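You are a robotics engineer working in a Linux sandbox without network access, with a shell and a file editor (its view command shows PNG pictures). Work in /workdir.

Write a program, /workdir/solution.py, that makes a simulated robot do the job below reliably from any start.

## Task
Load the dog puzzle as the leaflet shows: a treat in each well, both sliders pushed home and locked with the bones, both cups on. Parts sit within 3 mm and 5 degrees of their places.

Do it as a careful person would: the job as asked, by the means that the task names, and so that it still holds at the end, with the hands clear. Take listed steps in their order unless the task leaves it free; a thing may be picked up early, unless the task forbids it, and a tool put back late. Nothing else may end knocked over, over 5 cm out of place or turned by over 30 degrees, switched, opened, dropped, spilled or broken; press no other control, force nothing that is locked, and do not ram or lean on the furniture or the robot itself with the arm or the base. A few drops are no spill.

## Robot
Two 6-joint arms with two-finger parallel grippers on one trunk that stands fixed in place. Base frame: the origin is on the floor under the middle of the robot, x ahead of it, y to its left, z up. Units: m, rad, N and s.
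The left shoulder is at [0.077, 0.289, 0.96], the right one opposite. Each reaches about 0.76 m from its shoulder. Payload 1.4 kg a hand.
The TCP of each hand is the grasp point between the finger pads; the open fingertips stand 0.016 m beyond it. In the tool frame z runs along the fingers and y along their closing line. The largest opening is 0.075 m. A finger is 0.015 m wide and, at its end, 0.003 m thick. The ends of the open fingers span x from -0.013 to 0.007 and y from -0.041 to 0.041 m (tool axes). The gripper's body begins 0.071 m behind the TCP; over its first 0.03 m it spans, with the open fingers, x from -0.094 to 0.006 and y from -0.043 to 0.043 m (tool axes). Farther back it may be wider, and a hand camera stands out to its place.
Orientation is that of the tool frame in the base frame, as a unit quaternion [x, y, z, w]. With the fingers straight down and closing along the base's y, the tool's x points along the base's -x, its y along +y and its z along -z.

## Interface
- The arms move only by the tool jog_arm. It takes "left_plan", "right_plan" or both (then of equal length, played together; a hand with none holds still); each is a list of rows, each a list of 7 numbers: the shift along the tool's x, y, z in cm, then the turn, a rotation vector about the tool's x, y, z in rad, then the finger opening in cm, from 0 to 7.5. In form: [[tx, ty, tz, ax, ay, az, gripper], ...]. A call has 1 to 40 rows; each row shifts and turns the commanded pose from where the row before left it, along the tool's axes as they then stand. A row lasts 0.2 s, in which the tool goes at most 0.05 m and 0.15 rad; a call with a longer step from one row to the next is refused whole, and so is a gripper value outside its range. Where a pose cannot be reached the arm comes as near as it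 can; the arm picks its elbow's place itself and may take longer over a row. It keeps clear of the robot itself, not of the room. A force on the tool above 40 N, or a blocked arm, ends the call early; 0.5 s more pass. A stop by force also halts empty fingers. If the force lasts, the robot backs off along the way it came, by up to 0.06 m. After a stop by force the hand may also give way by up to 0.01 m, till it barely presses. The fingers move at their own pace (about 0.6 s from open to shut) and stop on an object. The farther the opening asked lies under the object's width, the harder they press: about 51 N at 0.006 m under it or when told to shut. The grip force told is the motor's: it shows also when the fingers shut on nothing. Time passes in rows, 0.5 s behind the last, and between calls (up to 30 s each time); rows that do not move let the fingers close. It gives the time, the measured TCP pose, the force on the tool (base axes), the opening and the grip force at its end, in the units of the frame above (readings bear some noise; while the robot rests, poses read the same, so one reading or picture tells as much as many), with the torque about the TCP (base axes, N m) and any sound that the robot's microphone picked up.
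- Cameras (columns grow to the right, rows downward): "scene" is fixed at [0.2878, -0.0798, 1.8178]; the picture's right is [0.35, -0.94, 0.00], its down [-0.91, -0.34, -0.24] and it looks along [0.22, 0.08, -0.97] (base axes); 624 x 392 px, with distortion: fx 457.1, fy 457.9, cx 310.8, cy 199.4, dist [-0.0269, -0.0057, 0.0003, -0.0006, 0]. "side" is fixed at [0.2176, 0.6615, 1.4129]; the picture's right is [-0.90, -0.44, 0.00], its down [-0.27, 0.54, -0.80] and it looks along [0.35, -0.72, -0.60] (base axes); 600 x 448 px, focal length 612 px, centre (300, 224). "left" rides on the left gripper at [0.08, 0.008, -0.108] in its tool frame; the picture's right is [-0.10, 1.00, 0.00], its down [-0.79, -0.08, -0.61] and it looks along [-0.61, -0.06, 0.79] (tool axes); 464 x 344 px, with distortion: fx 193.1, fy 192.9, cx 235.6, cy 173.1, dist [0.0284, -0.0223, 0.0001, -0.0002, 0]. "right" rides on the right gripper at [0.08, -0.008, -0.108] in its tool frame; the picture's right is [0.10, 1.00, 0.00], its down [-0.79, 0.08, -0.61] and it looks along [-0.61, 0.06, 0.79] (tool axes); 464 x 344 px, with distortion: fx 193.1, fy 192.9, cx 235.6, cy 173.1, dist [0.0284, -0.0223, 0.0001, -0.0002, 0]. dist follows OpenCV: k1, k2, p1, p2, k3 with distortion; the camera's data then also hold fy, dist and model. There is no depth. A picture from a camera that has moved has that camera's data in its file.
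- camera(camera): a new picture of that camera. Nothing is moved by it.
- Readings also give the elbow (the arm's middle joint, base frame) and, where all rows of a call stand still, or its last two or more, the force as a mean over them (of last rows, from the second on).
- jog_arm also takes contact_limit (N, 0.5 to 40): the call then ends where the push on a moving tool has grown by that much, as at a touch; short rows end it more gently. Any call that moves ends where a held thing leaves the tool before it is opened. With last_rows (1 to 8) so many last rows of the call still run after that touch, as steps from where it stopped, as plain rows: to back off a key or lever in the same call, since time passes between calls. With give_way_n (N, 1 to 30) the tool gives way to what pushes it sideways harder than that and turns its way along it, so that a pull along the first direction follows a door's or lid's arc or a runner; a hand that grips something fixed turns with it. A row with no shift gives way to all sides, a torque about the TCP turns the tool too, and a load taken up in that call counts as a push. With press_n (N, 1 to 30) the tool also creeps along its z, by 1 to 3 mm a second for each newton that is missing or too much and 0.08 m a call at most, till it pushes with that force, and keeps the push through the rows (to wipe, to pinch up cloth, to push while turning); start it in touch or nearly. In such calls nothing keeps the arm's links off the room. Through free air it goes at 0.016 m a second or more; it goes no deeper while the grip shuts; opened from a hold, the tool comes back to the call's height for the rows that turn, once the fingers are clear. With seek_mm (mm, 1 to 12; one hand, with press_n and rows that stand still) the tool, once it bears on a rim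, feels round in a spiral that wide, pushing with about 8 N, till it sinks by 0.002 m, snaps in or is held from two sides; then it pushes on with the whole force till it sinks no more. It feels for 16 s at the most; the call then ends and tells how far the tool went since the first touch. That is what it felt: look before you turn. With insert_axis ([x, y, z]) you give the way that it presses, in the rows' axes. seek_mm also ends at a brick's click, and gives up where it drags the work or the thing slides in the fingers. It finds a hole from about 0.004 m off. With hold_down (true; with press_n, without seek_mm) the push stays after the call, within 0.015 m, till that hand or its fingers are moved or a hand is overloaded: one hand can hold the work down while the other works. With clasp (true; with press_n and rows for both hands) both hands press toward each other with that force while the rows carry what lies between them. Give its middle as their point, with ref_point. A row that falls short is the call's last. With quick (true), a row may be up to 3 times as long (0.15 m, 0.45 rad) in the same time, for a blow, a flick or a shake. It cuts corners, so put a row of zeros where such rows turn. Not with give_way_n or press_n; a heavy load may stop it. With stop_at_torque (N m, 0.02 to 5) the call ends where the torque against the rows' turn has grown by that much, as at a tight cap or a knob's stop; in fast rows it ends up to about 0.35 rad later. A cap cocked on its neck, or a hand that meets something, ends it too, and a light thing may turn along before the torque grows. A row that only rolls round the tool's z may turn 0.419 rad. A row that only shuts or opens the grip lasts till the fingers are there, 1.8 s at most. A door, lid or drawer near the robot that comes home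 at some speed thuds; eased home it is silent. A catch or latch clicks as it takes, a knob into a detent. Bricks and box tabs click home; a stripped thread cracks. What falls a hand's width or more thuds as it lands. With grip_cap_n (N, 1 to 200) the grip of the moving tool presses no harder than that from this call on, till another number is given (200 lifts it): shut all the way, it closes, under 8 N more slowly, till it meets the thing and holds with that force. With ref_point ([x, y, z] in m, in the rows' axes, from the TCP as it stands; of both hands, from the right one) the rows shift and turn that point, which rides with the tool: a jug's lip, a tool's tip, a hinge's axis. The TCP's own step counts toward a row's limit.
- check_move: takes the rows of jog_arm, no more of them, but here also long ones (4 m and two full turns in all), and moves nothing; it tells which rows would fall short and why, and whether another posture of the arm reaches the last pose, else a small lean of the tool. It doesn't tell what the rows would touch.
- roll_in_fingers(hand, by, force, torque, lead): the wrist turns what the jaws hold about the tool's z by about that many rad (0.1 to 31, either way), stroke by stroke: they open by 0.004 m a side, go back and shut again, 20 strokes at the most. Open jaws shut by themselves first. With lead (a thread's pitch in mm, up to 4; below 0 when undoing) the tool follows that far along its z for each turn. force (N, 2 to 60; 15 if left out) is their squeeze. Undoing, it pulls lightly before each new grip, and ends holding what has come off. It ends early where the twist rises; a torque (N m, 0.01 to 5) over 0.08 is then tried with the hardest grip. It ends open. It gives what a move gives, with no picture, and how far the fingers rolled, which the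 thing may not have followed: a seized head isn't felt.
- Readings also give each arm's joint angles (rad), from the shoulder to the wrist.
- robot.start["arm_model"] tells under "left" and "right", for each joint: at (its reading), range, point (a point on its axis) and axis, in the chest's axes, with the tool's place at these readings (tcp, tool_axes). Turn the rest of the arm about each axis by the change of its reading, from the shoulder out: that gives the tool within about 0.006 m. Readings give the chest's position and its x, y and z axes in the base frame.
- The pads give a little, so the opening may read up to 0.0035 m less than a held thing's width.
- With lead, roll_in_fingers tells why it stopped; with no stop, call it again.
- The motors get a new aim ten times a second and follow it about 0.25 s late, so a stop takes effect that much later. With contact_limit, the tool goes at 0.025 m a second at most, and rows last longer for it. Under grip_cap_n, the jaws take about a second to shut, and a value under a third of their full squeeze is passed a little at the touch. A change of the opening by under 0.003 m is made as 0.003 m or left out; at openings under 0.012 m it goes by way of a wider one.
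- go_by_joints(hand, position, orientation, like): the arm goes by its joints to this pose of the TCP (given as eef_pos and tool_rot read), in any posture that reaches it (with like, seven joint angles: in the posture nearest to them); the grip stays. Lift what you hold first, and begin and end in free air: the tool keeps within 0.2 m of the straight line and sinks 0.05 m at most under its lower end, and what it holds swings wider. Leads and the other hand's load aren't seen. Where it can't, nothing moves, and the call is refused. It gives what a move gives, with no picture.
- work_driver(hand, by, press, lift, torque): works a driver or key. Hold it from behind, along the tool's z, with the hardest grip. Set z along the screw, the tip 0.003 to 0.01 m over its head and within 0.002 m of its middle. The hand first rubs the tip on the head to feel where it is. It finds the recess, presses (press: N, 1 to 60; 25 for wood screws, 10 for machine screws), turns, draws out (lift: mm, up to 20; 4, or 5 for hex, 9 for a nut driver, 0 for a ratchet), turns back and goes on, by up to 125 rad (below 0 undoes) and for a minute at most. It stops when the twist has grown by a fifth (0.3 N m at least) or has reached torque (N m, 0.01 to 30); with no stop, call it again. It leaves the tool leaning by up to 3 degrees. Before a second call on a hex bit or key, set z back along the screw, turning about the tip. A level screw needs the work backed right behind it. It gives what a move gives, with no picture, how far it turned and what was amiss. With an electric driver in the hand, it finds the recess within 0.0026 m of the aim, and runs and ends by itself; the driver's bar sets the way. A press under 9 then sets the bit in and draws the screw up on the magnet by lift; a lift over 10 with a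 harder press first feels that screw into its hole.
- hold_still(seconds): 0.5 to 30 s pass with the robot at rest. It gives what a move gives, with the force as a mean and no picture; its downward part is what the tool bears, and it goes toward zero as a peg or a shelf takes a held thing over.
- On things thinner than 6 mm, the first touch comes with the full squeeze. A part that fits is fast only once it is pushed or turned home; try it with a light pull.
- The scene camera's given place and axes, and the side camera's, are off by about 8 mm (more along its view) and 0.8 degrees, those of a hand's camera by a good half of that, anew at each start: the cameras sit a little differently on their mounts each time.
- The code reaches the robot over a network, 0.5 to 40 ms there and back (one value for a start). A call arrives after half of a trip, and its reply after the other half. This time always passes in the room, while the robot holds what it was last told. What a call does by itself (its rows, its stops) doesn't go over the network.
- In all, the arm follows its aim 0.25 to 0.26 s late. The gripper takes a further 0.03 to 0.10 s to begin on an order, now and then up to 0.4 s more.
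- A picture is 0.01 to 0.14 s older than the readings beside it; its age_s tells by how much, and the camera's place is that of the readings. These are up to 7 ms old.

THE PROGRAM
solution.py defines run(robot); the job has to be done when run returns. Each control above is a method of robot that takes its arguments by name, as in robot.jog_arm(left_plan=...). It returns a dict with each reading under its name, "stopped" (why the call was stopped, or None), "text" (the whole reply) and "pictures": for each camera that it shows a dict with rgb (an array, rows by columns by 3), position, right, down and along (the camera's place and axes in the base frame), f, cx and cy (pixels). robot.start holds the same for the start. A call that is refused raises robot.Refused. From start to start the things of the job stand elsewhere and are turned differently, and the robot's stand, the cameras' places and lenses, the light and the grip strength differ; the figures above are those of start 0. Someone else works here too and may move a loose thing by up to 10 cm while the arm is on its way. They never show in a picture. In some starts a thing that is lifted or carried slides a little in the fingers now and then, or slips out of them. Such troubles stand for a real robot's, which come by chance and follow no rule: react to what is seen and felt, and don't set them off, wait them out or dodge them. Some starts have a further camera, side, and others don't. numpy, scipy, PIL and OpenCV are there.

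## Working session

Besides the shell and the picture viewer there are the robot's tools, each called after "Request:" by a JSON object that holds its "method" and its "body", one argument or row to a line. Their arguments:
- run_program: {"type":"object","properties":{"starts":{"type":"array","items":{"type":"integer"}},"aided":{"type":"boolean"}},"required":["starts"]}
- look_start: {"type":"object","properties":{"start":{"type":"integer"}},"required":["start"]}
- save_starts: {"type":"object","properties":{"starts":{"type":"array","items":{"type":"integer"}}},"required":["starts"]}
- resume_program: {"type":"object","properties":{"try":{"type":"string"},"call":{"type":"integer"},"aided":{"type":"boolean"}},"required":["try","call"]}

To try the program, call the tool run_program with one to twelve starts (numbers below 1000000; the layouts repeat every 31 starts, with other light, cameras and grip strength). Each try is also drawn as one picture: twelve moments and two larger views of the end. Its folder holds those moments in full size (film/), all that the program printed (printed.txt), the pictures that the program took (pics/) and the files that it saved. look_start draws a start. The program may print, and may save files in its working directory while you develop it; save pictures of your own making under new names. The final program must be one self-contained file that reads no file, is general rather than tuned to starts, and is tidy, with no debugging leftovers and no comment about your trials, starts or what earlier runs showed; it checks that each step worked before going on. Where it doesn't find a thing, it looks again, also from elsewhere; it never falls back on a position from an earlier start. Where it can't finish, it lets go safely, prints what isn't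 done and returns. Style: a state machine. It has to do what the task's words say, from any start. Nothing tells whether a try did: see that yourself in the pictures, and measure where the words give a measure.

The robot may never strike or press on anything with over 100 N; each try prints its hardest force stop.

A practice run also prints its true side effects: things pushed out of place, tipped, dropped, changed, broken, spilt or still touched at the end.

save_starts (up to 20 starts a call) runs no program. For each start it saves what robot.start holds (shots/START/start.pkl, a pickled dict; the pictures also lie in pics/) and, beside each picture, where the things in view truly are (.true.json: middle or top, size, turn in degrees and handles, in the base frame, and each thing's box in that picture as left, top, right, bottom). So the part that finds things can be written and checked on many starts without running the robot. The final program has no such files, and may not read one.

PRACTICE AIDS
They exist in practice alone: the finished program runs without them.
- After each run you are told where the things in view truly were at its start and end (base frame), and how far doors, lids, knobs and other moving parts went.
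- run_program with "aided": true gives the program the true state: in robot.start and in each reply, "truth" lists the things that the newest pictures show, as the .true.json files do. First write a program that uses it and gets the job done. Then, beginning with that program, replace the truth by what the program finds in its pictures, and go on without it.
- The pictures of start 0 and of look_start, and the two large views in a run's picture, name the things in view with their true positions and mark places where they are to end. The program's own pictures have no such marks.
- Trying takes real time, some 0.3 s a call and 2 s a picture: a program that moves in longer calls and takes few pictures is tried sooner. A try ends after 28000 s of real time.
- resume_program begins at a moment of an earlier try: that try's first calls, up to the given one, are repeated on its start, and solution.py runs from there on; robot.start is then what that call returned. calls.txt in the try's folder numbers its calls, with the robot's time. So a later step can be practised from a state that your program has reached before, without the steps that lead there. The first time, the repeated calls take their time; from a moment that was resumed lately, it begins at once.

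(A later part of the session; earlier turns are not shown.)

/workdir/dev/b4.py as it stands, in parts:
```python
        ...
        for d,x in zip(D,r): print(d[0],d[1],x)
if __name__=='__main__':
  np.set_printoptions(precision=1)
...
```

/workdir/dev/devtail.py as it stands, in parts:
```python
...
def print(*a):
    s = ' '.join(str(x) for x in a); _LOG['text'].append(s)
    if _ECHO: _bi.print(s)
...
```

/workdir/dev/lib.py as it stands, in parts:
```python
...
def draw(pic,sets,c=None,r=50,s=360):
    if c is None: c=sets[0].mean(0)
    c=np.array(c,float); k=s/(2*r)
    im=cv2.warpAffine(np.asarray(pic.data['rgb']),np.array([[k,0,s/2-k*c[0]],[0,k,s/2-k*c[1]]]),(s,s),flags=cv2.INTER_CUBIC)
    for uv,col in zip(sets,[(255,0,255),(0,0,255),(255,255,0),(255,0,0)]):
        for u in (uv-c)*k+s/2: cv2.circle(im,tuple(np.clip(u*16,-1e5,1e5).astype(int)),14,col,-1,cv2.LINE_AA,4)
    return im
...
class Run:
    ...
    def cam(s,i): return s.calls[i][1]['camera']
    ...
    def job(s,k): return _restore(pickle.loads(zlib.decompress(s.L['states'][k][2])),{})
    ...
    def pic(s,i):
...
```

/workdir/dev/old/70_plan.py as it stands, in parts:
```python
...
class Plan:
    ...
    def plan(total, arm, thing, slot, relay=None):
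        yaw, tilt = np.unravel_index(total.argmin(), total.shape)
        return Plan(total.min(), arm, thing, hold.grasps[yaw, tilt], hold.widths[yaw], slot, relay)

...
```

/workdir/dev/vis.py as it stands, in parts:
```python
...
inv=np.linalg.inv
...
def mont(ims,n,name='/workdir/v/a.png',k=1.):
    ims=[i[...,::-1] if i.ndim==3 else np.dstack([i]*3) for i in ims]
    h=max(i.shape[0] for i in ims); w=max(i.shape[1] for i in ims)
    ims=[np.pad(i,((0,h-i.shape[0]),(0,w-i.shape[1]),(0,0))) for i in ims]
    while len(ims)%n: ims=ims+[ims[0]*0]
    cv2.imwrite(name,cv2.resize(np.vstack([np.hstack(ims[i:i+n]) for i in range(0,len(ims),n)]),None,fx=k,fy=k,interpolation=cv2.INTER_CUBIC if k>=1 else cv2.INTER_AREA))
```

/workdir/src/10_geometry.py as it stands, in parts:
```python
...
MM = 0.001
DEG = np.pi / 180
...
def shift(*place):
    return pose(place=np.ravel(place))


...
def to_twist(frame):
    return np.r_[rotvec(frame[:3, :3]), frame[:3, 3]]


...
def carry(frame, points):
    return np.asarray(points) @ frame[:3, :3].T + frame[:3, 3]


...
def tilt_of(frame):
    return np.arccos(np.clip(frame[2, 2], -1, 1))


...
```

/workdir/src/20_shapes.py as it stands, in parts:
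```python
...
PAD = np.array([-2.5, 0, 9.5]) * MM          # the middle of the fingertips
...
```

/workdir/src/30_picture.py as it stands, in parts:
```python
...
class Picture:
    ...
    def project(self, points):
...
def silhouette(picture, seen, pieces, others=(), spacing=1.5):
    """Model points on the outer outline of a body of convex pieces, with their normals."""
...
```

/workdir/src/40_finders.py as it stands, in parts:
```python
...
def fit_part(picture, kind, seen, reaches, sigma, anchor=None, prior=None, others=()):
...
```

```bash
cd /workdir; cat dev/devtail.py dev/lib.py dev/ed.py dev/lg.sh dev/tr.py
```

```text
# ======== DEV ONLY
import pickle as _pk, time as _time, traceback as _tb, builtins as _bi, io as _io
np.set_printoptions(linewidth=200, suppress=True, precision=1)
_LOG = dict(calls=[], fits=[], states=[], text=[])
_ECHO = False
def print(*a):
    s = ' '.join(str(x) for x in a); _LOG['text'].append(s)
    if _ECHO: _bi.print(s)
class _Rec:
    def __init__(s, r): s.r = r; s.start = r.start; s.Refused = r.Refused; s.npic = 0; s.clock = 0
    def __getattr__(s, name):
        f = getattr(s.r, name)
        def g(**k):
            o = f(**k); d = dict(o); d.pop('text', None) if 'press_n' not in k and not o.get('stopped') else None
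            s.clock = o.get('clock', s.clock)
            if d.get('pictures'):
                s.npic += 1
                d['pictures'] = {n: {**p, 'rgb': cv2.imencode('.webp', np.asarray(p['rgb']), [cv2.IMWRITE_WEBP_QUALITY, 101])[1] if _KEEP else None} for n, p in d['pictures'].items()}
            _LOG['calls'].append((name, k, d))
            if o.get('stopped'): print('  !! stopped', o['stopped'])
            return o
        return g
_KEEP = False
def _snap(job):
    r = job.robot; job.robot = None
    for a in job.arms: a.robot = None; a.reply = {k: v for k, v in a.reply.items() if k not in ('pictures', 'truth', 'text')}
    f = _io.BytesIO(); P = _pk.Pickler(f); G = {id(globals()[n]): n for n in ('TREAT','SLIDER','BONE','CUP','Job','Arm','Belief','World','Thing','Slot','Plan')}
    try: return _flatten(job, {})
    finally:
        job.robot = r
        for a in job.arms: a.robot = r
def _flatten(o, memo):
    if isinstance(o, Kind): return ('K', o.name)
    if isinstance(o, (Job, Arm, Belief, World, Thing, Slot, Plan, Lag)):
        if id(o) in memo: return ('R', id(o))
        memo[id(o)] = 1
        return ('O', type(o).__name__, id(o), {k: _flatten(v, memo) for k, v in vars(o).items()})
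    if isinstance(o, list): return ('L', [_flatten(v, memo) for v in o])
    if isinstance(o, Counter): return ('C', {k.name: v for k, v in o.items()}, 'C')
    if isinstance(o, np.ndarray): return ('V', o.astype(np.float16) if o.size > 10000 else o.astype(np.float32) if o.size > 5000 else o.copy())
    return ('V', o)
def _restore(t, memo):
    if t[0] == 'K': return next(k for k in KINDS if k.name == t[1])
    if t[0] == 'R': return memo[t[1]]
    if t[0] == 'C': return Counter({State[k]: v for k, v in t[1].items()})
    if t[0] == 'L': return [_restore(v, memo) for v in t[1]]
    if t[0] == 'V': return t[1].astype(float) if isinstance(t[1], np.ndarray) and t[1].dtype.kind == 'f' else t[1]
    o = memo[t[2]] = object.__new__(globals()[t[1]])
    for k, v in t[3].items(): setattr(o, k, _restore(v, memo))
    return o
def _wrap_state(name):
    f = getattr(Job, name)
    def g(s):
        import zlib
        _LOG['states'].append((len(_LOG['calls']), name, zlib.compress(_pk.dumps(_snap(s)), 1)))
        print(f'[{len(_LOG["states"])-1}] call {len(_LOG["calls"])} t={s.robot.clock:.0f} {name.upper()}')
        o = f(s)
        if name in ('choose', 'approach') and s.plan is not None and o in (State.APPROACH, State.GRASP):
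            p = s.plan; T = p.thing.pose @ p.grasp
            print(f'    plan {p.cost:.1f} {p.arm.side} {p.thing.kind.name} {p.thing.pose[:3,3]*1000} tilt {np.degrees(np.arccos(min(1,-T[2,2]))):.0f} yaw {np.degrees(yaw_of(T))%360-180:.0f} w {p.width*1000:.0f}', 'ASIDE' if p.aside else '')
        if name == 'carry': print('    to', s.slot.name if s.slot else s.target[:3, 3] * 1000)
        if name == 'survey' and o is State.CHOOSE:
            print('    board', s.belief.board()[:2, 3] * 1000, round(yaw_of(s.belief.board()) / DEG, 1), 'tray', None if s.world.tray is None else s.world.tray[:2, 3] * 1000, ' '.join(f'{t.kind.name[0]}({t.pose[0,3]*1000:.0f},{t.pose[1,3]*1000:.0f}){t.score:.2f}' for t in s.world.loose))
        return o
    setattr(Job, name, g)
for _s in State:
    if _s is not State.DONE: _wrap_state(_s.name.lower())
def _wrap_fit(name):
    f = globals()[name]
    def g(picture, *a, **k):
        o = f(picture, *a, **k); kind = a[0].name if isinstance(a[0], Kind) else name[4:]
        _LOG['fits'].append((len(_LOG['calls']) - 1, kind, a[1] if isinstance(a[0], Kind) else a[0], o.seen.astype(np.float32), o.agree, o.share, picture.camera, o.merit))
        return o
    globals()[name] = g
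for _n in ('fit_board', 'fit_part', 'fit_fingers'): _wrap_fit(_n)
_look = Job.look
def _look2(s):
    A = s.arm; before = (A.pose() @ A.lens(), s.belief.board()); n = len(_LOG['fits']); p = _look(s)
    F = [f for f in _LOG['fits'][n:] if f[1] == 'board']; f = max(F, key=lambda f: f[4]) if F else None
    if s.board_seen:
        d = to_twist(inv(inv(before[1]) @ before[0]) @ inv(s.belief.board()) @ p.camera)
        print(f'    pic {len(_LOG["calls"])-1} board {f[4]} {f[5]:.2f} jump {norm(d[:3])/DEG:.2f}deg {norm(d[3:])/MM:.1f}mm' + (f' BOARD MOVED {apart(before[1], s.belief.board())[0]/MM:.0f}' if apart(before[1], s.belief.board())[0] > .003 else ''))
    else: print(f'    pic {len(_LOG["calls"])-1} no board' + (f' ({f[4]} {f[5]:.2f})' if f else ''))
    return p
Job.look = _look2
_UN = np.repeat([DEG, MM], 3)
_ch = Job.check_hold
def _ch2(s, p):
    b = s.held; n = len(_LOG['fits']); _ch(s, p); F = _LOG['fits'][n:]; f = max(F, key=lambda f: f[7])
    t = f'    held {f[4]} m{f[7]:.2f} n{len(F)} {to_twist(shift(-PAD) @ s.held @ inv(b) @ shift(PAD)) / _UN}'
    if s.slot is not None and s.target is not None:
        o = to_twist(inv(s.target) @ inv(s.belief.board()) @ s.arm.pose() @ s.held) / _UN
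        if norm(o[3:]) < 30: t += f' off {o}'
    print(t)
Job.check_hold = _ch2
_tr = World.track
def _tr2(s, p, t):
    b = t.pose; n = len(_LOG['fits']); o = _tr(s, p, t); F = _LOG['fits'][n:]
    if F: f = max(F, key=lambda f: f[7]); print(f'    track {t.kind.name} {b[:2,3]*1000} {"ok" if o else "NO"} {f[4]} m{f[7]:.2f} n{len(F)} {(t.pose-b)[:3,3]*1000} tilt {tilt_of(t.pose)/DEG:.1f}')
    return o
World.track = _tr2
_fs = World.find_in_slot
def _fs2(s, p, slot):
    m, part = _fs(s, p, slot); e = inv(s.belief.board() @ slot.home) @ p.camera
    print(f'    inslot {slot.name} m{m:.2f} {to_twist(inv(slot.home) @ part) / _UN} seats {slot.seats(part)} slant {np.degrees(np.arccos(unit(e[:3,3])[2])):.0f}'); return m, part
World.find_in_slot = _fs2
_grip = Arm.grip
def _grip2(s, *a, **k):
    _grip(s, *a, **k); print(f'    grip {s.opening*1000:.1f} -> {s.read("opening")*1000:.1f} F {s.read("gripper_force")}')
Arm.grip = _grip2
_follow = Arm.follow
def _follow2(s, path, *a, **k):
    goal = s.pose(joints=path[-1]); _follow(s, path, *a, **k); d = s.pose()
    print(f'    move {s.side[0]} to {goal[:3,3]*1000} err {(d-goal)[:3,3]*1000} {apart(d,goal)[1]/DEG:.2f}deg F {s.read("force")} op {s.read("opening")*1000:.1f}')
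Arm.follow = _follow2
_RESUME = None
_SKIP = ()
def run(robot):
    t0 = _time.process_time(); r = _Rec(robot)
    _LOG['start'] = {**robot.start, 'pictures': {n: {**p, 'rgb': np.asarray(p['rgb'])[::8, ::8].copy()} for n, p in robot.start.get('pictures', {}).items()}}
    try:
        if _RESUME:
            import zlib, base64
            job = _restore(_pk.loads(zlib.decompress(base64.b64decode(_RESUME[1]))), {}); job.robot = r
            for a in job.arms: a.robot = r
            job.run(State[_RESUME[0].upper()])
        else:
            job = Job(r)
            for sl in job.world.slots: sl.done = sl.kind.name in _SKIP
            job.run()
        for a in job.arms: print(a.side, (a.errors() * 1000).round(1).tolist(), a.lag.terms * 1000)
    except Exception:
        print(_tb.format_exc())
    finally:
        print(f'END cpu {_time.process_time()-t0:.0f}s clock {r.clock} calls {len(_LOG["calls"])} pics {r.npic}')
        if not _ECHO:
            open('log.txt', 'w').write('\n'.join(_LOG['text'])); _pk.dump(_LOG, open('log.pkl', 'wb'))
            _bi.print('\n'.join(t for t in _LOG['text'] if t.startswith(('END', 'Not', 'The', 'Trace')) or 'early' in t)[-900:])
import glob,pickle,sys,os,time
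for _f in sorted(glob.glob('/workdir/src/*.py')): exec(compile(open(_f).read(),_f,'exec'))
np.set_printoptions(linewidth=200,suppress=True,precision=2)
from vis import mont,pics
def shot(i): return pickle.load(open(f'/workdir/shots/{i}/start.pkl','rb'))
def draw(pic,sets,c=None,r=50,s=360):
    if c is None: c=sets[0].mean(0)
    c=np.array(c,float); k=s/(2*r)
    im=cv2.warpAffine(np.asarray(pic.data['rgb']),np.array([[k,0,s/2-k*c[0]],[0,k,s/2-k*c[1]]]),(s,s),flags=cv2.INTER_CUBIC)
    for uv,col in zip(sets,[(255,0,255),(0,0,255),(255,255,0),(255,0,0)]):
        for u in (uv-c)*k+s/2: cv2.circle(im,tuple(np.clip(u*16,-1e5,1e5).astype(int)),14,col,-1,cv2.LINE_AA,4)
    return im
import zlib
_t=open('/workdir/dev/devtail.py').read()
exec(_t[_t.index('def _restore'):_t.index('def _wrap_state')])
def U(o,h):
    s=-1 if h=='left' else 1; u=np.array(o[h+'_joint angles'])[[0,1,3,4,5,6]]; return np.array([s*u[0],u[1],u[2],u[3],s*(u[4]-np.pi/2),s*u[5]])
class Run:
    def __init__(s,name):
        s.dir=glob.glob(f'/workdir/runs/{name}*')[0]; s.L=pickle.load(open(s.dir+'/log.pkl','rb')); s.calls=s.L['calls']; s.fits=s.L['fits']
        idx=[i for i,c in enumerate(s.calls) if c[0]=='camera']
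        files=[f for f in sorted(glob.glob(s.dir+'/pics/*.png'),key=lambda f:int(os.path.basename(f).split('_')[0])) if not os.path.basename(f).startswith('000')]
        s.files=dict(zip(idx,files[-len(idx):])); s.idx=idx
    def cam(s,i): return s.calls[i][1]['camera']
    def data(s,i):
        p=dict(s.calls[i][2]['pictures'][s.cam(i)]); p['rgb']=cv2.imread(s.files[i])[...,::-1].copy(); return p
    def job(s,k): return _restore(pickle.loads(zlib.decompress(s.L['states'][k][2])),{})
    def job_after(s,i): return s.job(next((k for k,x in enumerate(s.L['states']) if x[0]>i),len(s.L['states'])-1))
    def reply(s,i): return next(c[2] for c in s.calls[i::-1] if c[0]!='camera')
    def pic(s,i):
        p=Picture(s.data(i)); j=s.job_after(i); c=s.cam(i)
        if c in('left','right'):
            a=j.arms[c=='right']; a.joints=U(s.reply(i),c); p.camera=a.pose()@a.lens(); p.lens=a.lens()
            F=[f for f in s.fits if f[0]==i and f[1]!='fingers' and f[1]!='board']
            if F: p.camera=F[-1][6]
            p.blockers=[planes_of(x)@a.lens() for x in hand_pieces(s.reply(i)[c+'_opening'])]
        elif j.scene_camera is not None and c=='scene': p.camera=j.scene_camera
        return p
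    def show(s,i,kinds=None,c=None,r=None,size=464,last=False):
        p=s.pic(i); K={k.name:k for k in KINDS}; sets=[]
        F=[f for f in s.fits if f[0]==i and f[1] in K and (kinds is None or f[1] in kinds)]
        if last: F=F[-1:]
        for f in F:
            k=K[f[1]]; pts=np.vstack([k.rims[::2,:3],silhouette(p,f[3],k.pieces)[0][::3]]); sets.append((p.project(carry(f[3],pts)),f))
        if r: im=draw(p,[np.vstack([x for x,f in sets])] if sets else [],c if c is not None else sets[-1][0].mean(0) if sets else (235,190),r,size)
        else:
            im=p.data['rgb'].copy()
            for uv,f in sets:
                for u in uv: cv2.circle(im,tuple(np.clip(u*16,-1e5,1e5).astype(int)),8,(255,0,255),-1,cv2.LINE_AA,4)
                cv2.putText(im,f'{f[1][0]}{f[5]:.2f}',tuple(np.clip(uv.max(0),0,999).astype(int)),0,.35,(255,255,0))
        cv2.putText(im,f'{i}'+(f' {sets[-1][1][4]} {sets[-1][1][5]:.2f}' if r and sets else ''),(3,14),0,.5,(255,255,255),1,cv2.LINE_AA); return im
    def motions(s):
        out=[]; aim={}; base={h:shift(.06,y,.96) for h,y in(('left',.3),('right',-.3))}; q={}
        rd=U
        for i,(n,k,o) in enumerate(s.calls):
            if n=='go_by_joints':
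                h=k['hand']; aim[h]=pose(Rotation.from_quat(k['orientation']).as_matrix(),k['position']); q[h]=rd(o,h)
            if n=='jog_arm':
                h='left' if 'left_plan' in k else 'right'
                if h not in aim: continue
                A=[inverse(inv(base[h])@aim[h])]
                for r in k[h+'_plan']: aim[h]=aim[h]@from_twist(np.r_[r[3:6],np.array(r[:3])/100]); A.append(inverse(inv(base[h])@aim[h]))
                out.append((i,h,np.array(A),q[h],rd(o,h),o)); q[h]=rd(o,h)
                if o['stopped'] or 'press_n' in k: del aim[h]
        return out
def setpic(d):
    p=Picture({**d['data'],'rgb':cv2.imread(d['file'])[...,::-1].copy()}); p.camera=d['camera']; p.blockers=d['blockers']; return p
KN={k.name:k for k in KINDS}
def tpose(t): return flat(*t['centre'][:2],t['foot_top_z'][0],t['yaw']*DEG)
import os; os.chdir('/workdir')
def sub(f,a,b,n=1):
    f=next('src/'+x for x in os.listdir('src') if x.startswith(f)) if f.isdigit() else f
    s=open(f).read(); assert a in s,(f,a); open(f,'w').write(s.replace(a,b) if n==0 else s.replace(a,b,n))
#!/bin/sh
# lg.sh run from to : log between state numbers, without moves unless 4th arg
f=$(ls -d /workdir/runs/$1*|head -1)/log.txt
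awk -v a=$2 -v b=$3 '/^\[[0-9]+\]/{n=substr($1,2)+0} n>=a&&n<=b' $f | ( [ -n "$4" ] && cat || grep -v "^    move" ) | sed 's/^    / /; s/  */ /g; s/\[ /[/g; s/ \]/]/g' | cut -c1-200
# tr.py run from to kind : truth of that kind (board frame) per hand picture, nearest to the hand
from lib import *
R=Run(sys.argv[1]); a,b=int(sys.argv[2]),int(sys.argv[3]); B=None
for i in R.idx:
    T=R.calls[i][2].get('truth') or []
    for t in T:
        if 'board' in t['name']: B=flat(*t['centre'][:2],.774,t['yaw']*DEG)
    if not a<=i<=b or R.cam(i)=='scene': continue
    e=np.array(R.reply(i)[R.cam(i)+'_eef_pos']); C=[t for t in T if sys.argv[4] in t['name']]
    if not C: print(i,'-'); continue
    t=min(C,key=lambda t:norm(t['centre']-e))
    print(i,'base',np.array(t['centre'])*1000,'board',(carry(inv(B),np.array(t['centre']))*1000).round(1),'yaw %.0f'%(wrap(t['yaw']*DEG-yaw_of(B),np.pi)/DEG),'tilt',t['tilt'],'foot %.0f'%(t['foot_top_z'][0]*1000-774))
```

View /workdir/start0/pics/000_side.png

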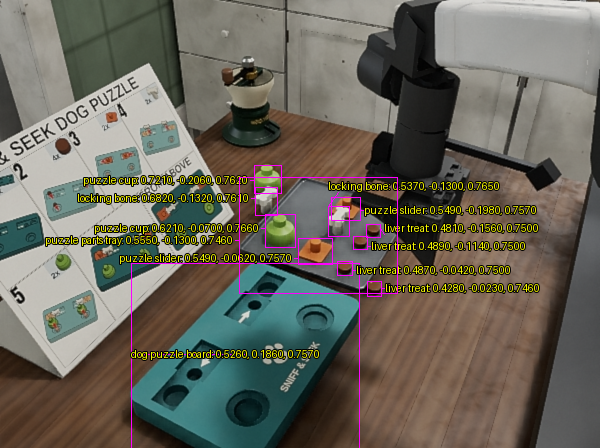

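```bash
cd /workdir; ls runs; ls runs/009_start4 | head; du -sh runs; df -h /workdir | tail -1; cat dev/d2.py dev/vis.py; python3 -c "
import json;print(json.dumps(json.load(open('shots/4/pics/000_scene.true.json')))[:2500])"
```

```text
003_start8
004_start8
005_start15
005_start8
005_start9
006_start8
007_start8
008_start27
008_start4
009_start27
009_start4
calls.txt
film
film.png
log.pkl
log.txt
pics
printed.txt
solution.py
230M	runs
/dev/vda        252G  1.8G   80G   3% /
# held fits against the truth
from lib import *
S={(d['run'],d['i']):d for d in pickle.load(open('set.pkl','rb'))}
IM=[]
for name in ('006','008_start27','008_start4'):
    R=Run(name); first={}
    for k,(i,st,_) in enumerate(R.L['states']):
        if st!='carry': continue
        J=R.job(k); 
        if J.held is None: continue
        j=next(x for x in R.idx if x>=i); d=S.get((name,j))
        if d is None: continue
        K=J.plan.thing.kind; p=setpic(d); lens=d['lens']; seen=inv(lens)@J.held; anchor=inv(lens)@shift(PAD)
        sig=[1*DEG,4*DEG,4*DEG if K.period else .5*DEG,2*MM,.7*MM,1.5*MM]
        f=fit_part(p,K,seen,(5,3,2,2),sig,anchor); P=p.camera@f.seen; c=carry(P,[0,0,K.height/2])
        t=min(d['things'],key=lambda t:norm(t['centre']-c)); tw=to_twist(inv(anchor)@f.seen@inv(seen)@anchor)/np.repeat([DEG,MM],3)
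        print(name[-2:],j,K.name,f.agree,'%.2f %.2f'%(f.share,f.clarity),tw.round(1),'err',((p.camera@inv(lens))[:3,:3].T@(c-t['centre'])*1000).round(1),'tilt %.1f true %d'%(tilt_of(P)/DEG,t['tilt']),'yaw %.1f'%(wrap(yaw_of(P)-t['yaw']*DEG,np.pi)/DEG) if K.period else '')
        if K is SLIDER:
            pts=np.vstack([K.rims[::2,:3],silhouette(p,f.seen,K.pieces)[0][::2]]); IM.append(draw(p,[p.project(carry(f.seen,pts))],None,50,260))
mont(IM,6)
import numpy as np, cv2, pickle
from scipy.spatial.transform import Rotation as Rot
from scipy.optimize import least_squares
from scipy import ndimage as ni
def pose(R,p):
    T=np.eye(4); T[:3,:3]=R; T[:3,3]=p; return T
def rv(v): return cv2.Rodrigues(np.array(v,float))[0]
def logR(R): return Rot.from_matrix(R).as_rotvec()
inv=np.linalg.inv
def camT(p):
    R=np.c_[p['right'],p['down'],p['along']]; u,_,v=np.linalg.svd(R); return pose(u@v,p['position'])
def projc(p,Q):
    x=Q[...,0]/Q[...,2]; y=Q[...,1]/Q[...,2]
    k1,k2,p1,p2,k3=p.get('dist',np.zeros(5)); r=np.minimum(x*x+y*y,2.8); s=1+k1*r+k2*r*r+k3*r**3
    return np.stack([(x*s+2*p1*x*y+p2*(r+2*x*x))*p['f']+p['cx'],(y*s+p1*(r+2*y*y)+2*p2*x*y)*p.get('fy',p['f'])+p['cy']],-1)
def ap(T,P): return P@T[:3,:3].T+T[:3,3]
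def pics(run):
    L=pickle.load(open(run+'/log.pkl','rb')); out=[]; last=None
    for t,c,o in L:
        if t.startswith('pic'):
            n=list(o['pictures'])[0]; p=dict(o['pictures'][n]); p['name']=n; p['tag']=t; p['state']=last; p['cmd']=c; p['truth']=o.get('truth'); out.append(p)
        else: last=o
    return out
def mont(ims,n,name='/workdir/v/a.png',k=1.):
    ims=[i[...,::-1] if i.ndim==3 else np.dstack([i]*3) for i in ims]
    h=max(i.shape[0] for i in ims); w=max(i.shape[1] for i in ims)
    ims=[np.pad(i,((0,h-i.shape[0]),(0,w-i.shape[1]),(0,0))) for i in ims]
    while len(ims)%n: ims=ims+[ims[0]*0]
    cv2.imwrite(name,cv2.resize(np.vstack([np.hstack(ims[i:i+n]) for i in range(0,len(ims),n)]),None,fx=k,fy=k,interpolation=cv2.INTER_CUBIC if k>=1 else cv2.INTER_AREA))
{"time_s": 0.0, "things": [{"name": "dog puzzle board", "centre": [0.422, 0.229, 0.757], "size": [0.296, 0.188, 0.034], "yaw": 168.0, "tilt": 0, "foot_top_z": [0.74, 0.774], "box": [223, 127, 365, 236]}, {"name": "liver treat", "centre": [0.407, 0.009, 0.75], "size": [0.023, 0.023, 0.012], "yaw": 79.0, "tilt": 0, "foot_top_z": [0.744, 0.756], "box": [326, 259, 337, 271]}, {"name": "liver treat", "centre": [0.448, -0.02, 0.75], "size": [0.023, 0.023, 0.012], "yaw": 58.0, "tilt": 0, "foot_top_z": [0.744, 0.756], "box": [350, 262, 361, 274]}, {"name": "liver treat", "centre": [0.428, -0.121, 0.75], "size": [0.023, 0.023, 0.012], "yaw": -110.0, "tilt": 0, "foot_top_z": [0.744, 0.756], "box": [367, 308, 379, 321]}, {"name": "liver treat", "centre": [0.374, -0.065, 0.746], "size": [0.023, 0.023, 0.012], "yaw": 28.0, "tilt": 0, "foot_top_z": [0.74, 0.752], "box": [330, 297, 341, 310]}, {"name": "puzzle slider", "centre": [0.499, -0.012, 0.757], "size": [0.051, 0.044, 0.026], "yaw": -90.0, "tilt":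 0, "foot_top_z": [0.744, 0.77], "box": [360, 240, 389, 268]}, {"name": "puzzle cup", "centre": [0.571, -0.02, 0.766], "size": [0.052, 0.052, 0.045], "yaw": -90.0, "tilt": 0, "foot_top_z": [0.744, 0.789], "box": [392, 228, 418, 254]}, {"name": "locking bone", "centre": [0.487, -0.08, 0.765], "size": [0.044, 0.023, 0.042], "yaw": -90.0, "tilt": 0, "foot_top_z": [0.744, 0.786], "box": [379, 267, 399, 292]}, {"name": "puzzle slider", "centre": [0.499, -0.148, 0.757], "size": [0.051, 0.044, 0.026], "yaw": -90.0, "tilt": 0, "foot_top_z": [0.744, 0.77], "box": [394, 295, 425, 325]}, {"name": "puzzle cup", "centre": [0.571, -0.14, 0.766], "size": [0.052, 0.052, 0.045], "yaw": -90.0, "tilt": 0, "foot_top_z": [0.744, 0.789], "box": [423, 276, 451, 302]}, {"name": "locking bone", "centre": [0.56, -0.08, 0.765], "size": [0.044, 0.023, 0.042], "yaw": -90.0, "tilt": 0, "foot_top_z": [0.744, 0.786], "box": [409, 251, 429, 274]}, {"name": "puzzle parts tray", "centre": [0.505, -0.08, 0.746], "size": [0.25, 0.23, 0.012], "yaw": -90.0, "tilt": 0, "foot_top_z": [0.74, 0.752], "box": [318, 209, 473, 360]}]}
```

```bash
cd /workdir/dev; cat > h1.py <<'E'
# held overlays with the grasp-time pose
from lib import *
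name,kind=sys.argv[1],sys.argv[2]
R=Run(name); IM=[]; ref=None; prev=None
for k,(i,st,_) in enumerate(R.L['states']):
    J=R.job(k)
    if J.held is None or J.plan.thing.kind.name!=kind: prev=st; continue
    if prev=='grasp': ref=J.held
    prev=st
    end=R.L['states'][k+1][0]
    for j in [x for x in R.idx if i<=x<end][-1:]:
        p=R.pic(j); K=J.plan.thing.kind; seen=inv(p.lens)@ref
        pts=np.vstack([K.rims[::3,:3],silhouette(p,seen,K.pieces)[0][::4]])
        im=draw(p,[p.project(carry(seen,pts))],None,55,330); cv2.putText(im,f'{j} {st}',(3,14),0,.5,(255,255,255),1); IM.append(im)
print(len(IM)); mont(IM[:12],4)
E
python3 h1.py 009_start4 slider
```

```text
33
```

View /workdir/v/a.png

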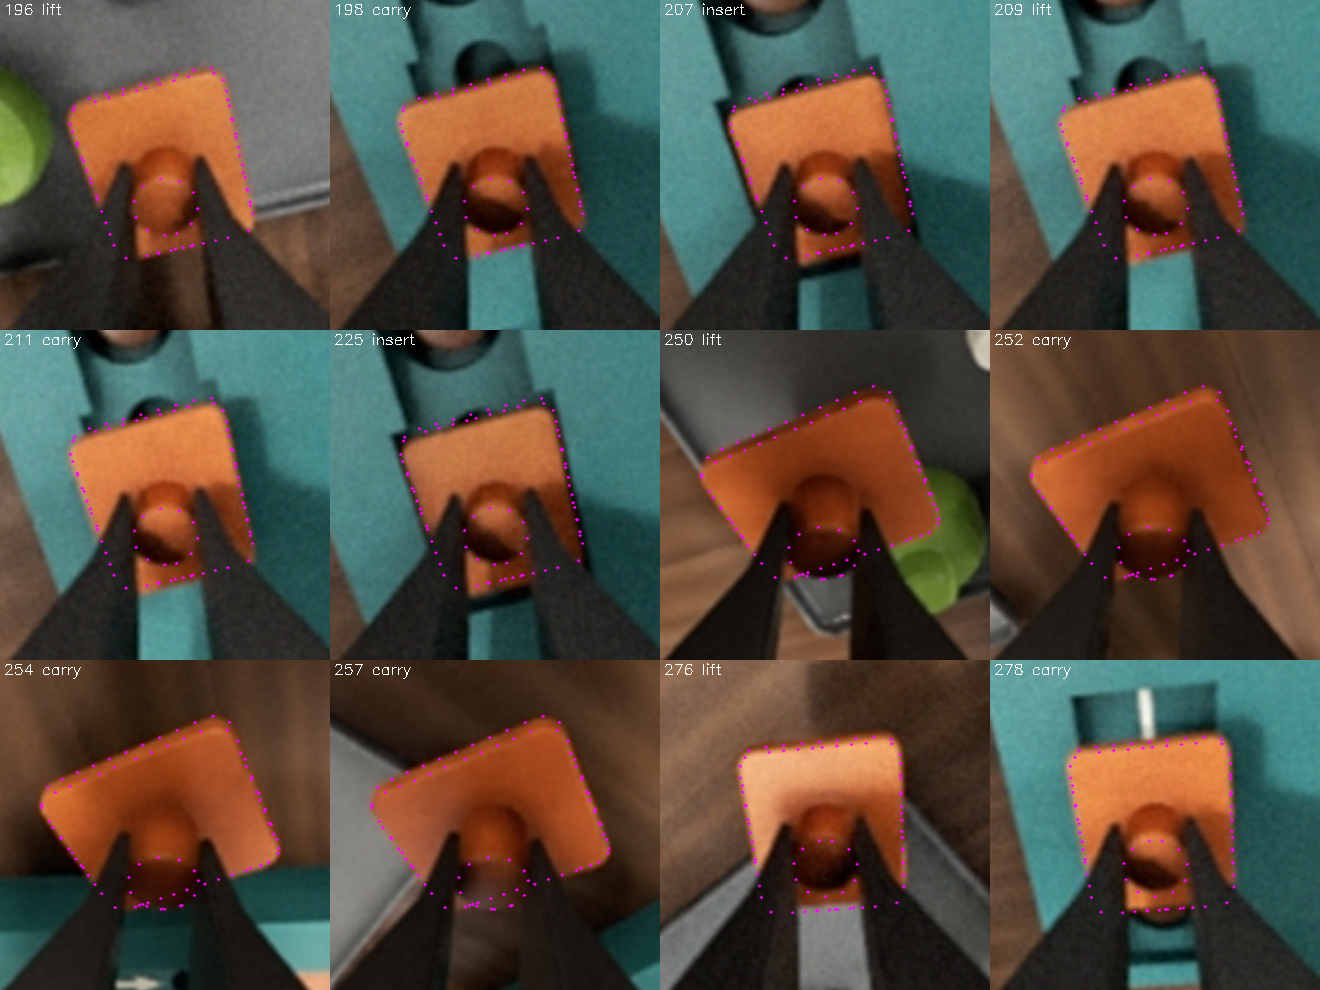

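```bash
cd /workdir/dev; cat > h2.py <<'E'
# held fits from the grasp-time pose against the truth
from lib import *
UN=np.repeat([DEG,MM],3)
def held_set(name):
    R=Run(name); ref=None; prev=None; out=[]
    for k,(i,st,_) in enumerate(R.L['states'][:-1]):
        J=R.job(k)
        if J.held is None: prev=st; continue
        if prev=='grasp': ref=J.held; g=k
        prev=st; end=R.L['states'][k+1][0]
        for j in [x for x in R.idx if i<=x<end]:
            if R.cam(j)=='scene': continue
            p=R.pic(j); K=J.plan.thing.kind; c=carry(p.camera@inv(p.lens)@ref,[0,0,K.height/2])
            T=[t for t in R.calls[j][2].get('truth') or [] if K.name in t['name']]
            t=min(T,key=lambda t:norm(t['centre']-c)) if T else None
            out.append((g,j,st,K,p,ref,t))
    return out
if __name__=='__main__':
  for g,j,st,K,p,ref,t in held_set(sys.argv[1]):
    if K.name!=sys.argv[2]: continue
    lens=p.lens; seen=inv(lens)@ref; anchor=inv(lens)@shift(PAD); s=f'{g} {j} {st[:3]}'
    for sig in ([.01*DEG]*3+[.01*MM]*3,[1*DEG,4*DEG,6*DEG if K.period else .5*DEG,2*MM,.7*MM,1.5*MM]):
        f=fit_part(p,K,seen,(5,3,2,2),sig,anchor); P=p.camera@f.seen; c=carry(P,[0,0,K.height/2]); tw=to_twist(inv(anchor)@f.seen@inv(seen)@anchor)/UN
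        s+=f' | {f.agree} {f.merit:.2f}'+(f' {tw.round(1)}' if sig[0]>.001 else '')+(f' e{((p.camera@inv(lens))[:3,:3].T@(c-t["centre"])*1000).round(0)} t{tilt_of(P)/DEG:.0f}' if t else '')
    print(' '.join(s.split()).replace('[ ','[').replace(' ]',']'),'true',t and t['tilt'])
E
python3 h2.py 009_start4 slider
```

```text
54 196 lif | 101 0.56 e[-6. 2. 1.] t0 | 118 0.66 [-0. -1.4 -0.7 1.4 -0. -1.8] e[-4. 2. -1.] t1 true 0
54 198 car | 96 0.56 e[5. 1. 1.] t1 | 112 0.65 [0.2 -0.5 -1.3 0.8 0.2 -0.6] e[6. 2. 1.] t1 true 1
54 200 ins | 90 0.52 e[5. 2. 2.] t7 | 99 0.58 [-0.7 -1.2 -0.3 0.4 0.3 -0.4] e[5. 2. 2.] t6 true 7
54 202 ins | 86 0.49 e[5. 2. 2.] t8 | 103 0.65 [-0.3 -3.6 -0.8 1.2 0.3 -1.7] e[5. 2. -0.] t6 true 8
54 207 ins | 45 0.22 e[6. 2. 2.] t7 | 102 0.75 [0.9 -6.1 -0. -0.7 -0.1 0.5] e[4. 1. 2.] t1 true 3
54 209 lif | 60 0.30 e[5. 2. 2.] t7 | 91 0.66 [-0.8 -4.4 -0.7 -1.2 0.3 1.2] e[3. 2. 3.] t3 true 3
54 211 car | 63 0.32 e[6. 1. 2.] t9 | 93 0.68 [-0.7 -4.5 -0.6 -0.9 0.4 1.] e[4. 2. 3.] t5 true 5
54 213 ins | 56 0.28 e[6. 2. 3.] t12 | 95 0.69 [-0.8 -4.8 -0.8 -0.8 0.3 0.] e[4. 2. 3.] t9 true 9
54 215 ins | 81 0.43 e[6. 1. 1.] t12 | 96 0.69 [0.4 -3.8 -1.1 -0.6 0.4 0.5] e[5. 2. 1.] t9 true 9
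54 219 ins | 79 0.43 e[6. 2. 1.] t12 | 111 0.86 [0.1 -7.9 -0.1 1. 0.3 -1.4] e[6. 2. -1.] t7 true 10
54 225 ins | 45 0.18 e[7. 2. 1.] t8 | 111 0.84 [0.1 -8.3 0.3 -1.4 0. 2.2] e[4. 2. 3.] t1 true 2
68 250 lif | 149 0.72 e[3. 5. 2.] t0 | 150 0.73 [-0.3 0.2 0.1 0.3 -0.1 -1.3] e[3. 5. 0.] t0 true 0
68 252 car | 133 0.57 e[-3. 1. -0.] t1 | 128 0.54 [-0.2 0.7 0.3 0.2 -0.2 -1.2] e[-3. 1. -1.] t0 true 0
68 254 car | 118 0.55 e[-2. 3. 2.] t0 | 140 0.66 [-0.5 -1. 0.5 0.2 -0.5 -0.8] e[-2. 3. 1.] t1 true 0
68 257 car | 120 0.54 e[0. 4. 1.] t2 | 130 0.59 [-0.5 -0.8 0.6 0.5 -0.2 -1.2] e[1. 4. -0.] t1 true 2
77 276 lif | 81 0.46 e[3. 1. -1.] t11 | 88 0.46 [0.1 -3. -0.6 1.8 0.3 -1.6] e[4. 1. -3.] t14 true 11
77 278 car | 73 0.38 e[4. 4. -1.] t3 | 94 0.55 [0.2 -1.5 -1.8 1.4 0.2 0.4] e[5. 4. -1.] t5 true 3
77 280 ins | 81 0.41 e[4. 3. -1.] t6 | 105 0.61 [0.3 -4. -0.9 2.4 0.1 -1.1] e[6. 3. -2.] t7 true 6
77 282 ins | 68 0.33 e[3. 3. 0.] t8 | 104 0.61 [0.4 -3.7 -1. 2.6 0.2 -0.9] e[5. 4. -1.] t7 true 8
77 287 ins | 87 0.44 e[3. 3. 1.] t6 | 98 0.57 [0.4 -5.4 -1.2 1.6 -0.1 0.4] e[4. 3. 1.] t1 true 4
77 289 lif | 88 0.44 e[3. 4. -1.] t2 | 101 0.58 [0.2 -3.6 -1.7 1.6 0.2 0.5] e[4. 4. -0.] t1 true 0
77 291 car | 85 0.41 e[1. 3. -0.] t9 | 121 0.64 [0.1 1.1 -0.8 1.2 0. -1.1] e[3. 3. -1.] t10 true 7
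87 307 lif | 63 0.31 e[1. 3. -0.] t0 | 103 0.54 [-0.1 1.9 0.1 1.4 -0.1 -1.5] e[2. 3. -2.] t2 true 0
87 309 car | 66 0.31 e[3. 4. -1.] t2 | 110 0.53 [0. -0.1 -0. 1.4 0.1 -1.3] e[5. 4. -2.] t2 true 2
87 311 ins | 56 0.29 e[4. 4. -0.] t6 | 100 0.53 [0.4 -4.5 0.1 2.6 0.1 -3.1] e[6. 4. -4.] t9 true 6
87 313 ins | 68 0.35 e[3. 3. -1.] t7 | 108 0.60 [0.3 -5.6 0.2 2.8 0.1 -2.9] e[6. 3. -4.] t7 true 7
87 316 ins | 68 0.35 e[3. 3. -0.] t9 | 119 0.61 [0.6 1.8 -0.4 1.6 0.3 -2.6] e[5. 4. -3.] t11 true 9
87 321 ins | 69 0.36 e[3. 3. 0.] t7 | 102 0.59 [0.8 -3.9 0.4 0.9 -0.3 0.9] e[3. 3. 1.] t3 true 4
87 323 lif | 92 0.46 e[4. 3. 0.] t7 | 99 0.56 [-0.5 -4. 0.3 0.6 0.3 1.5] e[4. 3. 2.] t3 true 5
87 325 car | 98 0.46 e[3. 3. 1.] t9 | 113 0.54 [0.1 0.6 0.4 1.2 -0. -2.4] e[4. 3. -2.] t9 true 7
87 327 ins | 82 0.42 e[4. 4. -0.] t10 | 100 0.51 [0.6 -0.2 -0.1 1.8 0.3 -2.5] e[5. 4. -3.] t10 true 9
87 332 ins | 65 0.33 e[4. 3. 1.] t9 | 101 0.58 [0.8 -5.3 1. 0.9 -0.4 0.9] e[4. 2. 1.] t3 true 4
87 334 lif | 85 0.39 e[4. 3. 1.] t8 | 105 0.49 [0.1 -1.6 0.2 1.1 -0. -2.] e[5. 3. -1.] t7 true 4
87 336 car | 97 0.49 e[5. -2. 1.] t10 | 130 0.69 [0.4 -4.2 0.6 1. 0.1 -0.1] e[5. -1. 1.] t6 true 6
87 339 car | 112 0.51 e[-0. -3. -1.] t5 | 118 0.57 [0.2 -2.1 1.2 0.8 -0.3 -0.5] e[0. -3. -1.] t3 true 1
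87 342 car | 68 0.36 e[4. 2. -1.] t3 | 101 0.54 [0. -2.2 1.2 1.6 -0.1 -2.] e[5. 2. -3.] t1 true 2
87 344 car | 98 0.52 e[3. -1. -0.] t3 | 119 0.64 [0.2 -2.6 0.6 1.1 0.1 -0.6] e[4. -1. -1.] t2 true 3
87 347 car | 110 0.46 e[2. -3. -0.] t3 | 116 0.54 [0.2 -2.5 0.3 1. 0.1 -0.6] e[3. -3. -1.] t2 true 3
87 350 car | 100 0.52 e[2. -1. -1.] t3 | 121 0.66 [0.4 -2. 0.7 1.1 0.1 -1.] e[3. -0. -2.] t2 true 3
87 352 car | 97 0.52 e[4. 0. -1.] t3 | 118 0.66 [0.6 -1.9 0.7 1.2 0.2 -1.2] e[5. 0. -2.] t2 true 3
87 354 car | 91 0.40 e[2. -2. -0.] t3 | 107 0.53 [0. -3.9 0.7 0.4 0.3 1.2] e[2. -1. 1.] t3 true 3
107 375 lif | 72 0.31 e[3. -1. 1.] t0 | 125 0.56 [-0. 1. 0.3 -1.1 0.1 -0.7] e[2. -1. 0.] t1 true 0
107 377 car | 60 0.30 e[5. 4. 1.] t1 | 109 0.61 [-0.4 -2.1 -0. -1. 0.3 0.5] e[4. 4. 1.] t4 true 2
107 379 ins | 66 0.33 e[5. 3. 1.] t7 | 99 0.52 [0.3 -0. -0.1 0.1 0.2 -2.4] e[5. 3. -1.] t6 true 7
107 382 ins | 50 0.25 e[5. 3. 1.] t7 | 94 0.53 [-0.7 -2.4 -0. -1. 0.3 0.7] e[3. 4. 1.] t9 true 7
107 387 ins | 73 0.40 e[5. 2. 1.] t2 | 107 0.61 [0.1 -2.1 0.1 -1. 0. 0.5] e[4. 2. 1.] t4 true 1
```

```bash
cd /workdir/dev; cat > m3.py <<'E'
# move errors by state and size
import re,sys,glob,numpy as np,collections
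np.set_printoptions(linewidth=200,suppress=True,precision=1)
D=collections.defaultdict(list)
for f in [f for a in sys.argv[1:] for f in glob.glob(f'/workdir/runs/{a}*/log.txt')]:
    st=None;n=0;last=None
    for l in open(f):
        m=re.match(r'\[\d+\] call \d+ t=\d+ (\w+)',l)
        if m: st=m[1];n=0
        m=re.match(r'\s+move (\w) to \[(.*?)\] err \[(.*?)\] ([\d.]+)deg',l)
        if m:
            g=np.array(m[2].split(),float);e=np.array(m[3].split(),float)
            D[st,min(n,5)].append(np.r_[e,float(m[4])]);n+=1
for k in sorted(D):
    E=np.array(D[k])
    if len(E)>3: print(k,len(E),'med',np.median(E,0),'mad',1.48*np.median(abs(E-np.median(E,0)),0),'p90',np.percentile(np.linalg.norm(E[:,:3],axis=1),90).round(1))
E
python3 m3.py 009; ./lg.sh 009_start27 3 14 m | cut -c1-130 | head -70
```

```text
('APPROACH', 0) 24 med [ 0.  -0.4  0.3  0.3] mad [1.  0.7 0.7 0.2] p90 2.9
('APPROACH', 1) 8 med [0.6 0.2 0.8 0.3] mad [0.7 1.3 0.9 0.1] p90 2.3
('CALIBRATE', 5) 12 med [-0.5 -0.5  0.3  0.4] mad [1.  0.5 1.1 0.1] p90 2.1
('CARRY', 0) 51 med [0.1 0.  0.2 0.3] mad [0.9 0.9 0.9 0.1] p90 2.6
('CARRY', 1) 19 med [ 0.1 -0.2  0.1  0.3] mad [0.9 0.9 1.  0.1] p90 2.0
('CENTRE', 0) 8 med [-0.1 -0.6  0.6  0.3] mad [0.6 0.7 0.7 0. ] p90 1.8
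('CENTRE', 1) 8 med [ 0.5 -0.2  0.8  0.3] mad [0.6 0.7 0.6 0.1] p90 2.3
('CENTRE', 2) 8 med [ 0.3 -0.4  4.   0.2] mad [0.3 0.4 0.4 0.1] p90 4.8
('CENTRE', 3) 8 med [ 3.  -0.9  4.2  0.7] mad [1.  0.9 0.4 0.3] p90 5.8
('CENTRE', 4) 8 med [ 0.1  0.2 -1.1  0.2] mad [0.7 1.2 0.6 0.1] p90 2.5
('GRASP', 0) 20 med [ 0.1 -0.1  0.6  0.3] mad [1.1 0.9 0.7 0.1] p90 3.3
('GRASP', 1) 15 med [ 0.   0.2 -0.3  0.2] mad [0.6 1.  0.4 0.1] p90 2.2
('GRASP', 2) 10 med [0.8 0.2 0.1 0.3] mad [0.7 1.5 0.4 0.2] p90 2.9
('GRASP', 3) 8 med [ 1.1 -0.2  0.8  0.3] mad [0.7 1.3 0.7 0.2] p90 7.3
('GRASP', 4) 5 med [ 0.7 -0.3  0.7  0.4] mad [1.  0.4 3.1 0.2] p90 7.6
('GRASP', 5) 16 med [ 0.3 -0.1  0.6  0.3] mad [1.2 1.5 2.9 0.3] p90 13.7
('INSERT', 0) 14 med [-0.4  0.1  0.2  0.3] mad [0.7 0.8 0.7 0.1] p90 1.7
('INSERT', 1) 13 med [-0.2  0.  -0.4  0.3] mad [0.9 0.4 0.4 0.2] p90 2.4
('INSERT', 2) 13 med [-0.4 -0.5  0.6  0.3] mad [0.6 0.9 1.2 0.2] p90 5.3
('INSERT', 3) 11 med [-0.6 -0.2  0.3  0.3] mad [1.2 1.  2.4 0.2] p90 3.3
('INSERT', 4) 11 med [ 0.  -0.3  1.1  0.3] mad [1.  0.4 1.9 0.3] p90 5.6
('INSERT', 5) 25 med [-0.1 -0.1  0.9  0.3] mad [0.6 0.7 2.8 0.2] p90 7.6
('INSPECT', 0) 20 med [-0.3 -0.1 -0.4  0.2] mad [0.4 0.8 1.3 0.1] p90 2.3
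('LIFT', 0) 23 med [ 0.5 -0.1 -1.4  0.2] mad [0.7 0.7 1.3 0.1] p90 3.1
('RELEASE', 0) 17 med [ 0.4  0.  -0.7  0.2] mad [0.6 0.4 0.7 0.2] p90 2.7
('SEARCH', 5) 30 med [-0.1  0.2  0.3  0.3] mad [1.2 1.1 1.3 0.1] p90 3.1
('SET_DOWN', 0) 7 med [ 0.1 -0.5  1.   0.2] mad [0.4 0.3 0.6 0. ] p90 2.9
('SET_DOWN', 1) 7 med [-0.4 -0.4  4.5  0.3] mad [0.7 0.4 0.9 0.1] p90 8.6
('SURVEY', 0) 8 med [-0.4 -0.1  0.   0.4] mad [0.5 0.5 1.3 0.1] p90 4.5
('SURVEY', 1) 4 med [ 0.1  0.5 -0.2  0.4] mad [1.  0.4 0.4 0.2] p90 4.1
[3] call 28 t=67 CHOOSE
 plan 3.5 right treat [429.6 -153.6 744.] tilt 14 yaw -30 w 23 
[4] call 28 t=67 APPROACH
 move r to [425.5 -151.2 829.6] err [0.3 0.3 0.4] 0.52deg F [-1.0, -1.4, -0.3] op 74.9
 pic 29 no board
 track slider [496.8 -108.8] ok 109 m0.69 n1 [1.9 -0.5 0.] tilt 0.0
 track slider [498.4 -244.8] ok 76 m0.63 n1 [0. -2.2 0.] tilt 0.0
 track bone [557.6 -176.] ok 76 m0.50 n4 [1.3 -2.2 0.] tilt 0.0
 track bone [485.6 -177.6] ok 100 m0.57 n1 [0.8 -0.7 0.] tilt 0.0
 track treat [429.6 -153.6] ok 63 m0.73 n1 [1.6 1. -0.] tilt 0.0
 track treat [410.4 -112.] ok 70 m0.63 n1 [1.4 0.4 -0.] tilt 0.0
 track treat [429.6 -204.8] ok 60 m0.78 n1 [1.8 -0.3 -0.] tilt 0.0
 track treat [404. -276.8] ok 56 m0.74 n1 [1. -0.8 0.] tilt 0.0
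 plan 3.1 right treat [431.2 -152.6 744.] tilt 14 yaw -30 w 23 
[5] call 30 t=74 GRASP
 grip 39.0 -> 39.0 F 0.1
 move r to [427.1 -150.2 763.5] err [0.7 0.9 0.6] 0.40deg F [0.6, -0.2, 0.5] op 39.0
 pic 32 no board
 track treat [431.2 -152.6] ok 57 m0.49 n12 [1.1 0.4 0.] tilt 0.0
 grip 0.0 -> 21.1 F 7.3
[6] call 34 t=81 LIFT
 move r to [427.5 -151.1 824.] err [-0.2 -2. -2.5] 0.25deg F [0.2, 0.1, 0.2] op 21.1
 pic 35 no board
 held 42 m0.58 n1 [0.2 0.4 -0. -0.3 0.1 -0.2]
[7] call 36 t=84 CARRY
 move r to [434.7 46.7 820.8] err [0.2 -0.4 1.3] 0.29deg F [-1.5, -1.4, -0.2] op 21.1
 pic 37 board 442 0.92 jump 0.10deg 0.7mm
 held 47 m0.65 n1 [-0.1 -2.5 0. 0.6 -0.3 -0.2]
 to right treat in cup well
[8] call 38 t=89 INSERT
 move r to [435.3 47.5 786.7] err [0.2 -0.3 1.5] 0.30deg F [-0.9, -1.6, -0.1] op 21.1
 pic 39 board 289 0.87 jump 0.17deg 0.3mm
 held 44 m0.63 n1 [-0.2 -2.3 0. 0.2 0.1 -1.] off [-0.8 -2.1 0.4 0.2 0.5 2.5]
 move r to [436.1 48. 785.9] err [1.1 -0.5 -0.3] 0.34deg F [-0.6, -0.4, -0.5] op 21.1
 move r to [435.4 48.3 786.1] err [0.6 -0.6 -1.5] 0.24deg F [1.6, 1.1, 0.1] op 21.1
 move r to [435.4 48.5 786.9] err [-1.4 -1.6 -2.] 0.34deg F [1.7, 3.0, -0.9] op 21.1
 pic 43 board 243 0.84 jump 0.18deg 0.7mm
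 held 48 m0.64 n1 [0. 0.5 0. 0.3 0.2 -0.2] off [0.5 0.8 0. -2.9 2.5 -1.1]
 move r to [436.6 48.3 785.8] err [1.9 -0.3 2.4] 0.44deg F [-1.0, -0.3, -0.7] op 21.1
 move r to [435.4 48.4 784.4] err [-0.1 -0.9 -2.] 0.09deg F [2.8, 3.8, -0.7] op 21.1
 move r to [436.2 48.9 786.4] err [-0.1 -0.1 -0.5] 0.27deg F [-7.0, -5.8, 0.0] op 21.1
 pic 47 board 263 0.81 jump 0.10deg 0.8mm
 held 47 m0.65 n1 [-0. -0.2 -0. 0.1 -0.1 -0.3] off [0. -0. 0. 0.1 0.7 1.1]
 move r to [436.7 48.4 785.6] err [0.7 -1.3 -0.9] 0.29deg F [-2.1, -1.4, -0.4] op 21.1
 move r to [436.3 49.2 786.1] err [0.1 -0.1 -0.5] 0.27deg F [-7.3, -7.5, 0.3] op 21.1
[9] call 50 t=103 RELEASE
 grip 29.0 -> 29.3 F 0.1
 move r to [436.5 48.9 822.7] err [0.3 -1.2 -4.5] 0.36deg F [0.4, -0.2, 0.1] op 29.3
[10] call 52 t=106 CHOOSE
[11] call 52 t=106 INSPECT
 move r to [436.8 47.7 822.8] err [-0.7 -0.7 -4.6] 0.23deg F [0.8, 0.3, -0.4] op 29.3
 move r to [455.4 4.7 831.8] err [0.4 0.5 1.1] 0.37deg F [1.7, 0.4, -0.7] op 74.9
 pic 54 board 309 0.96 jump 0.11deg 0.9mm
 inslot right treat in cup well m0.79 [0. -0. 0. 2.3 -1.4 -0.] seats True slant 5
[12] call 55 t=113 CENTRE
 move r to [433.2 44. 819.6] err [-0.4 -0.5 0.7] 0.23deg F [0.8, 0.9, 0.3] op 74.9
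 pic 56 board 470 0.85 jump 0.06deg 0.5mm
 grip 0.0 -> 0.0 F 0.1
 move r to [433.2 44. 792.4] err [0.6 0.3 3.1] 0.35deg F [1.3, -0.2, 0.1] op 0.0
 move r to [433.2 44. 784.4] err [1.2 0.6 5.5] 0.41deg F [-0.5, -0.9, 2.5] op 0.0
 move r to [435.2 47.4 784.4] err [1.3 0.7 5.2] 0.61deg F [0.2, 1.2, 1.1] op 0.0
 move r to [436.5 48. 822.6] err [-0.4 -0.5 -2.8] 0.38deg F [-0.3, -0.6, 0.5] op 0.0
[13] call 62 t=130 INSPECT
 move r to [454.1 2.4 831.8] err [-0.2 0.7 0.7] 0.43deg F [-2.2, -1.4, 0.0] op 74.9
 pic 63 board 315 0.98 jump 0.23deg 0.9mm
 inslot right treat in cup well m0.83 [0. -0. 0. 0.6 0.1 -0.] seats True slant 4
[14] call 64 t=135 CHOOSE
 plan 4.9 left treat [411.8 -111.6 744.] tilt 21 yaw -0 w 23 
```

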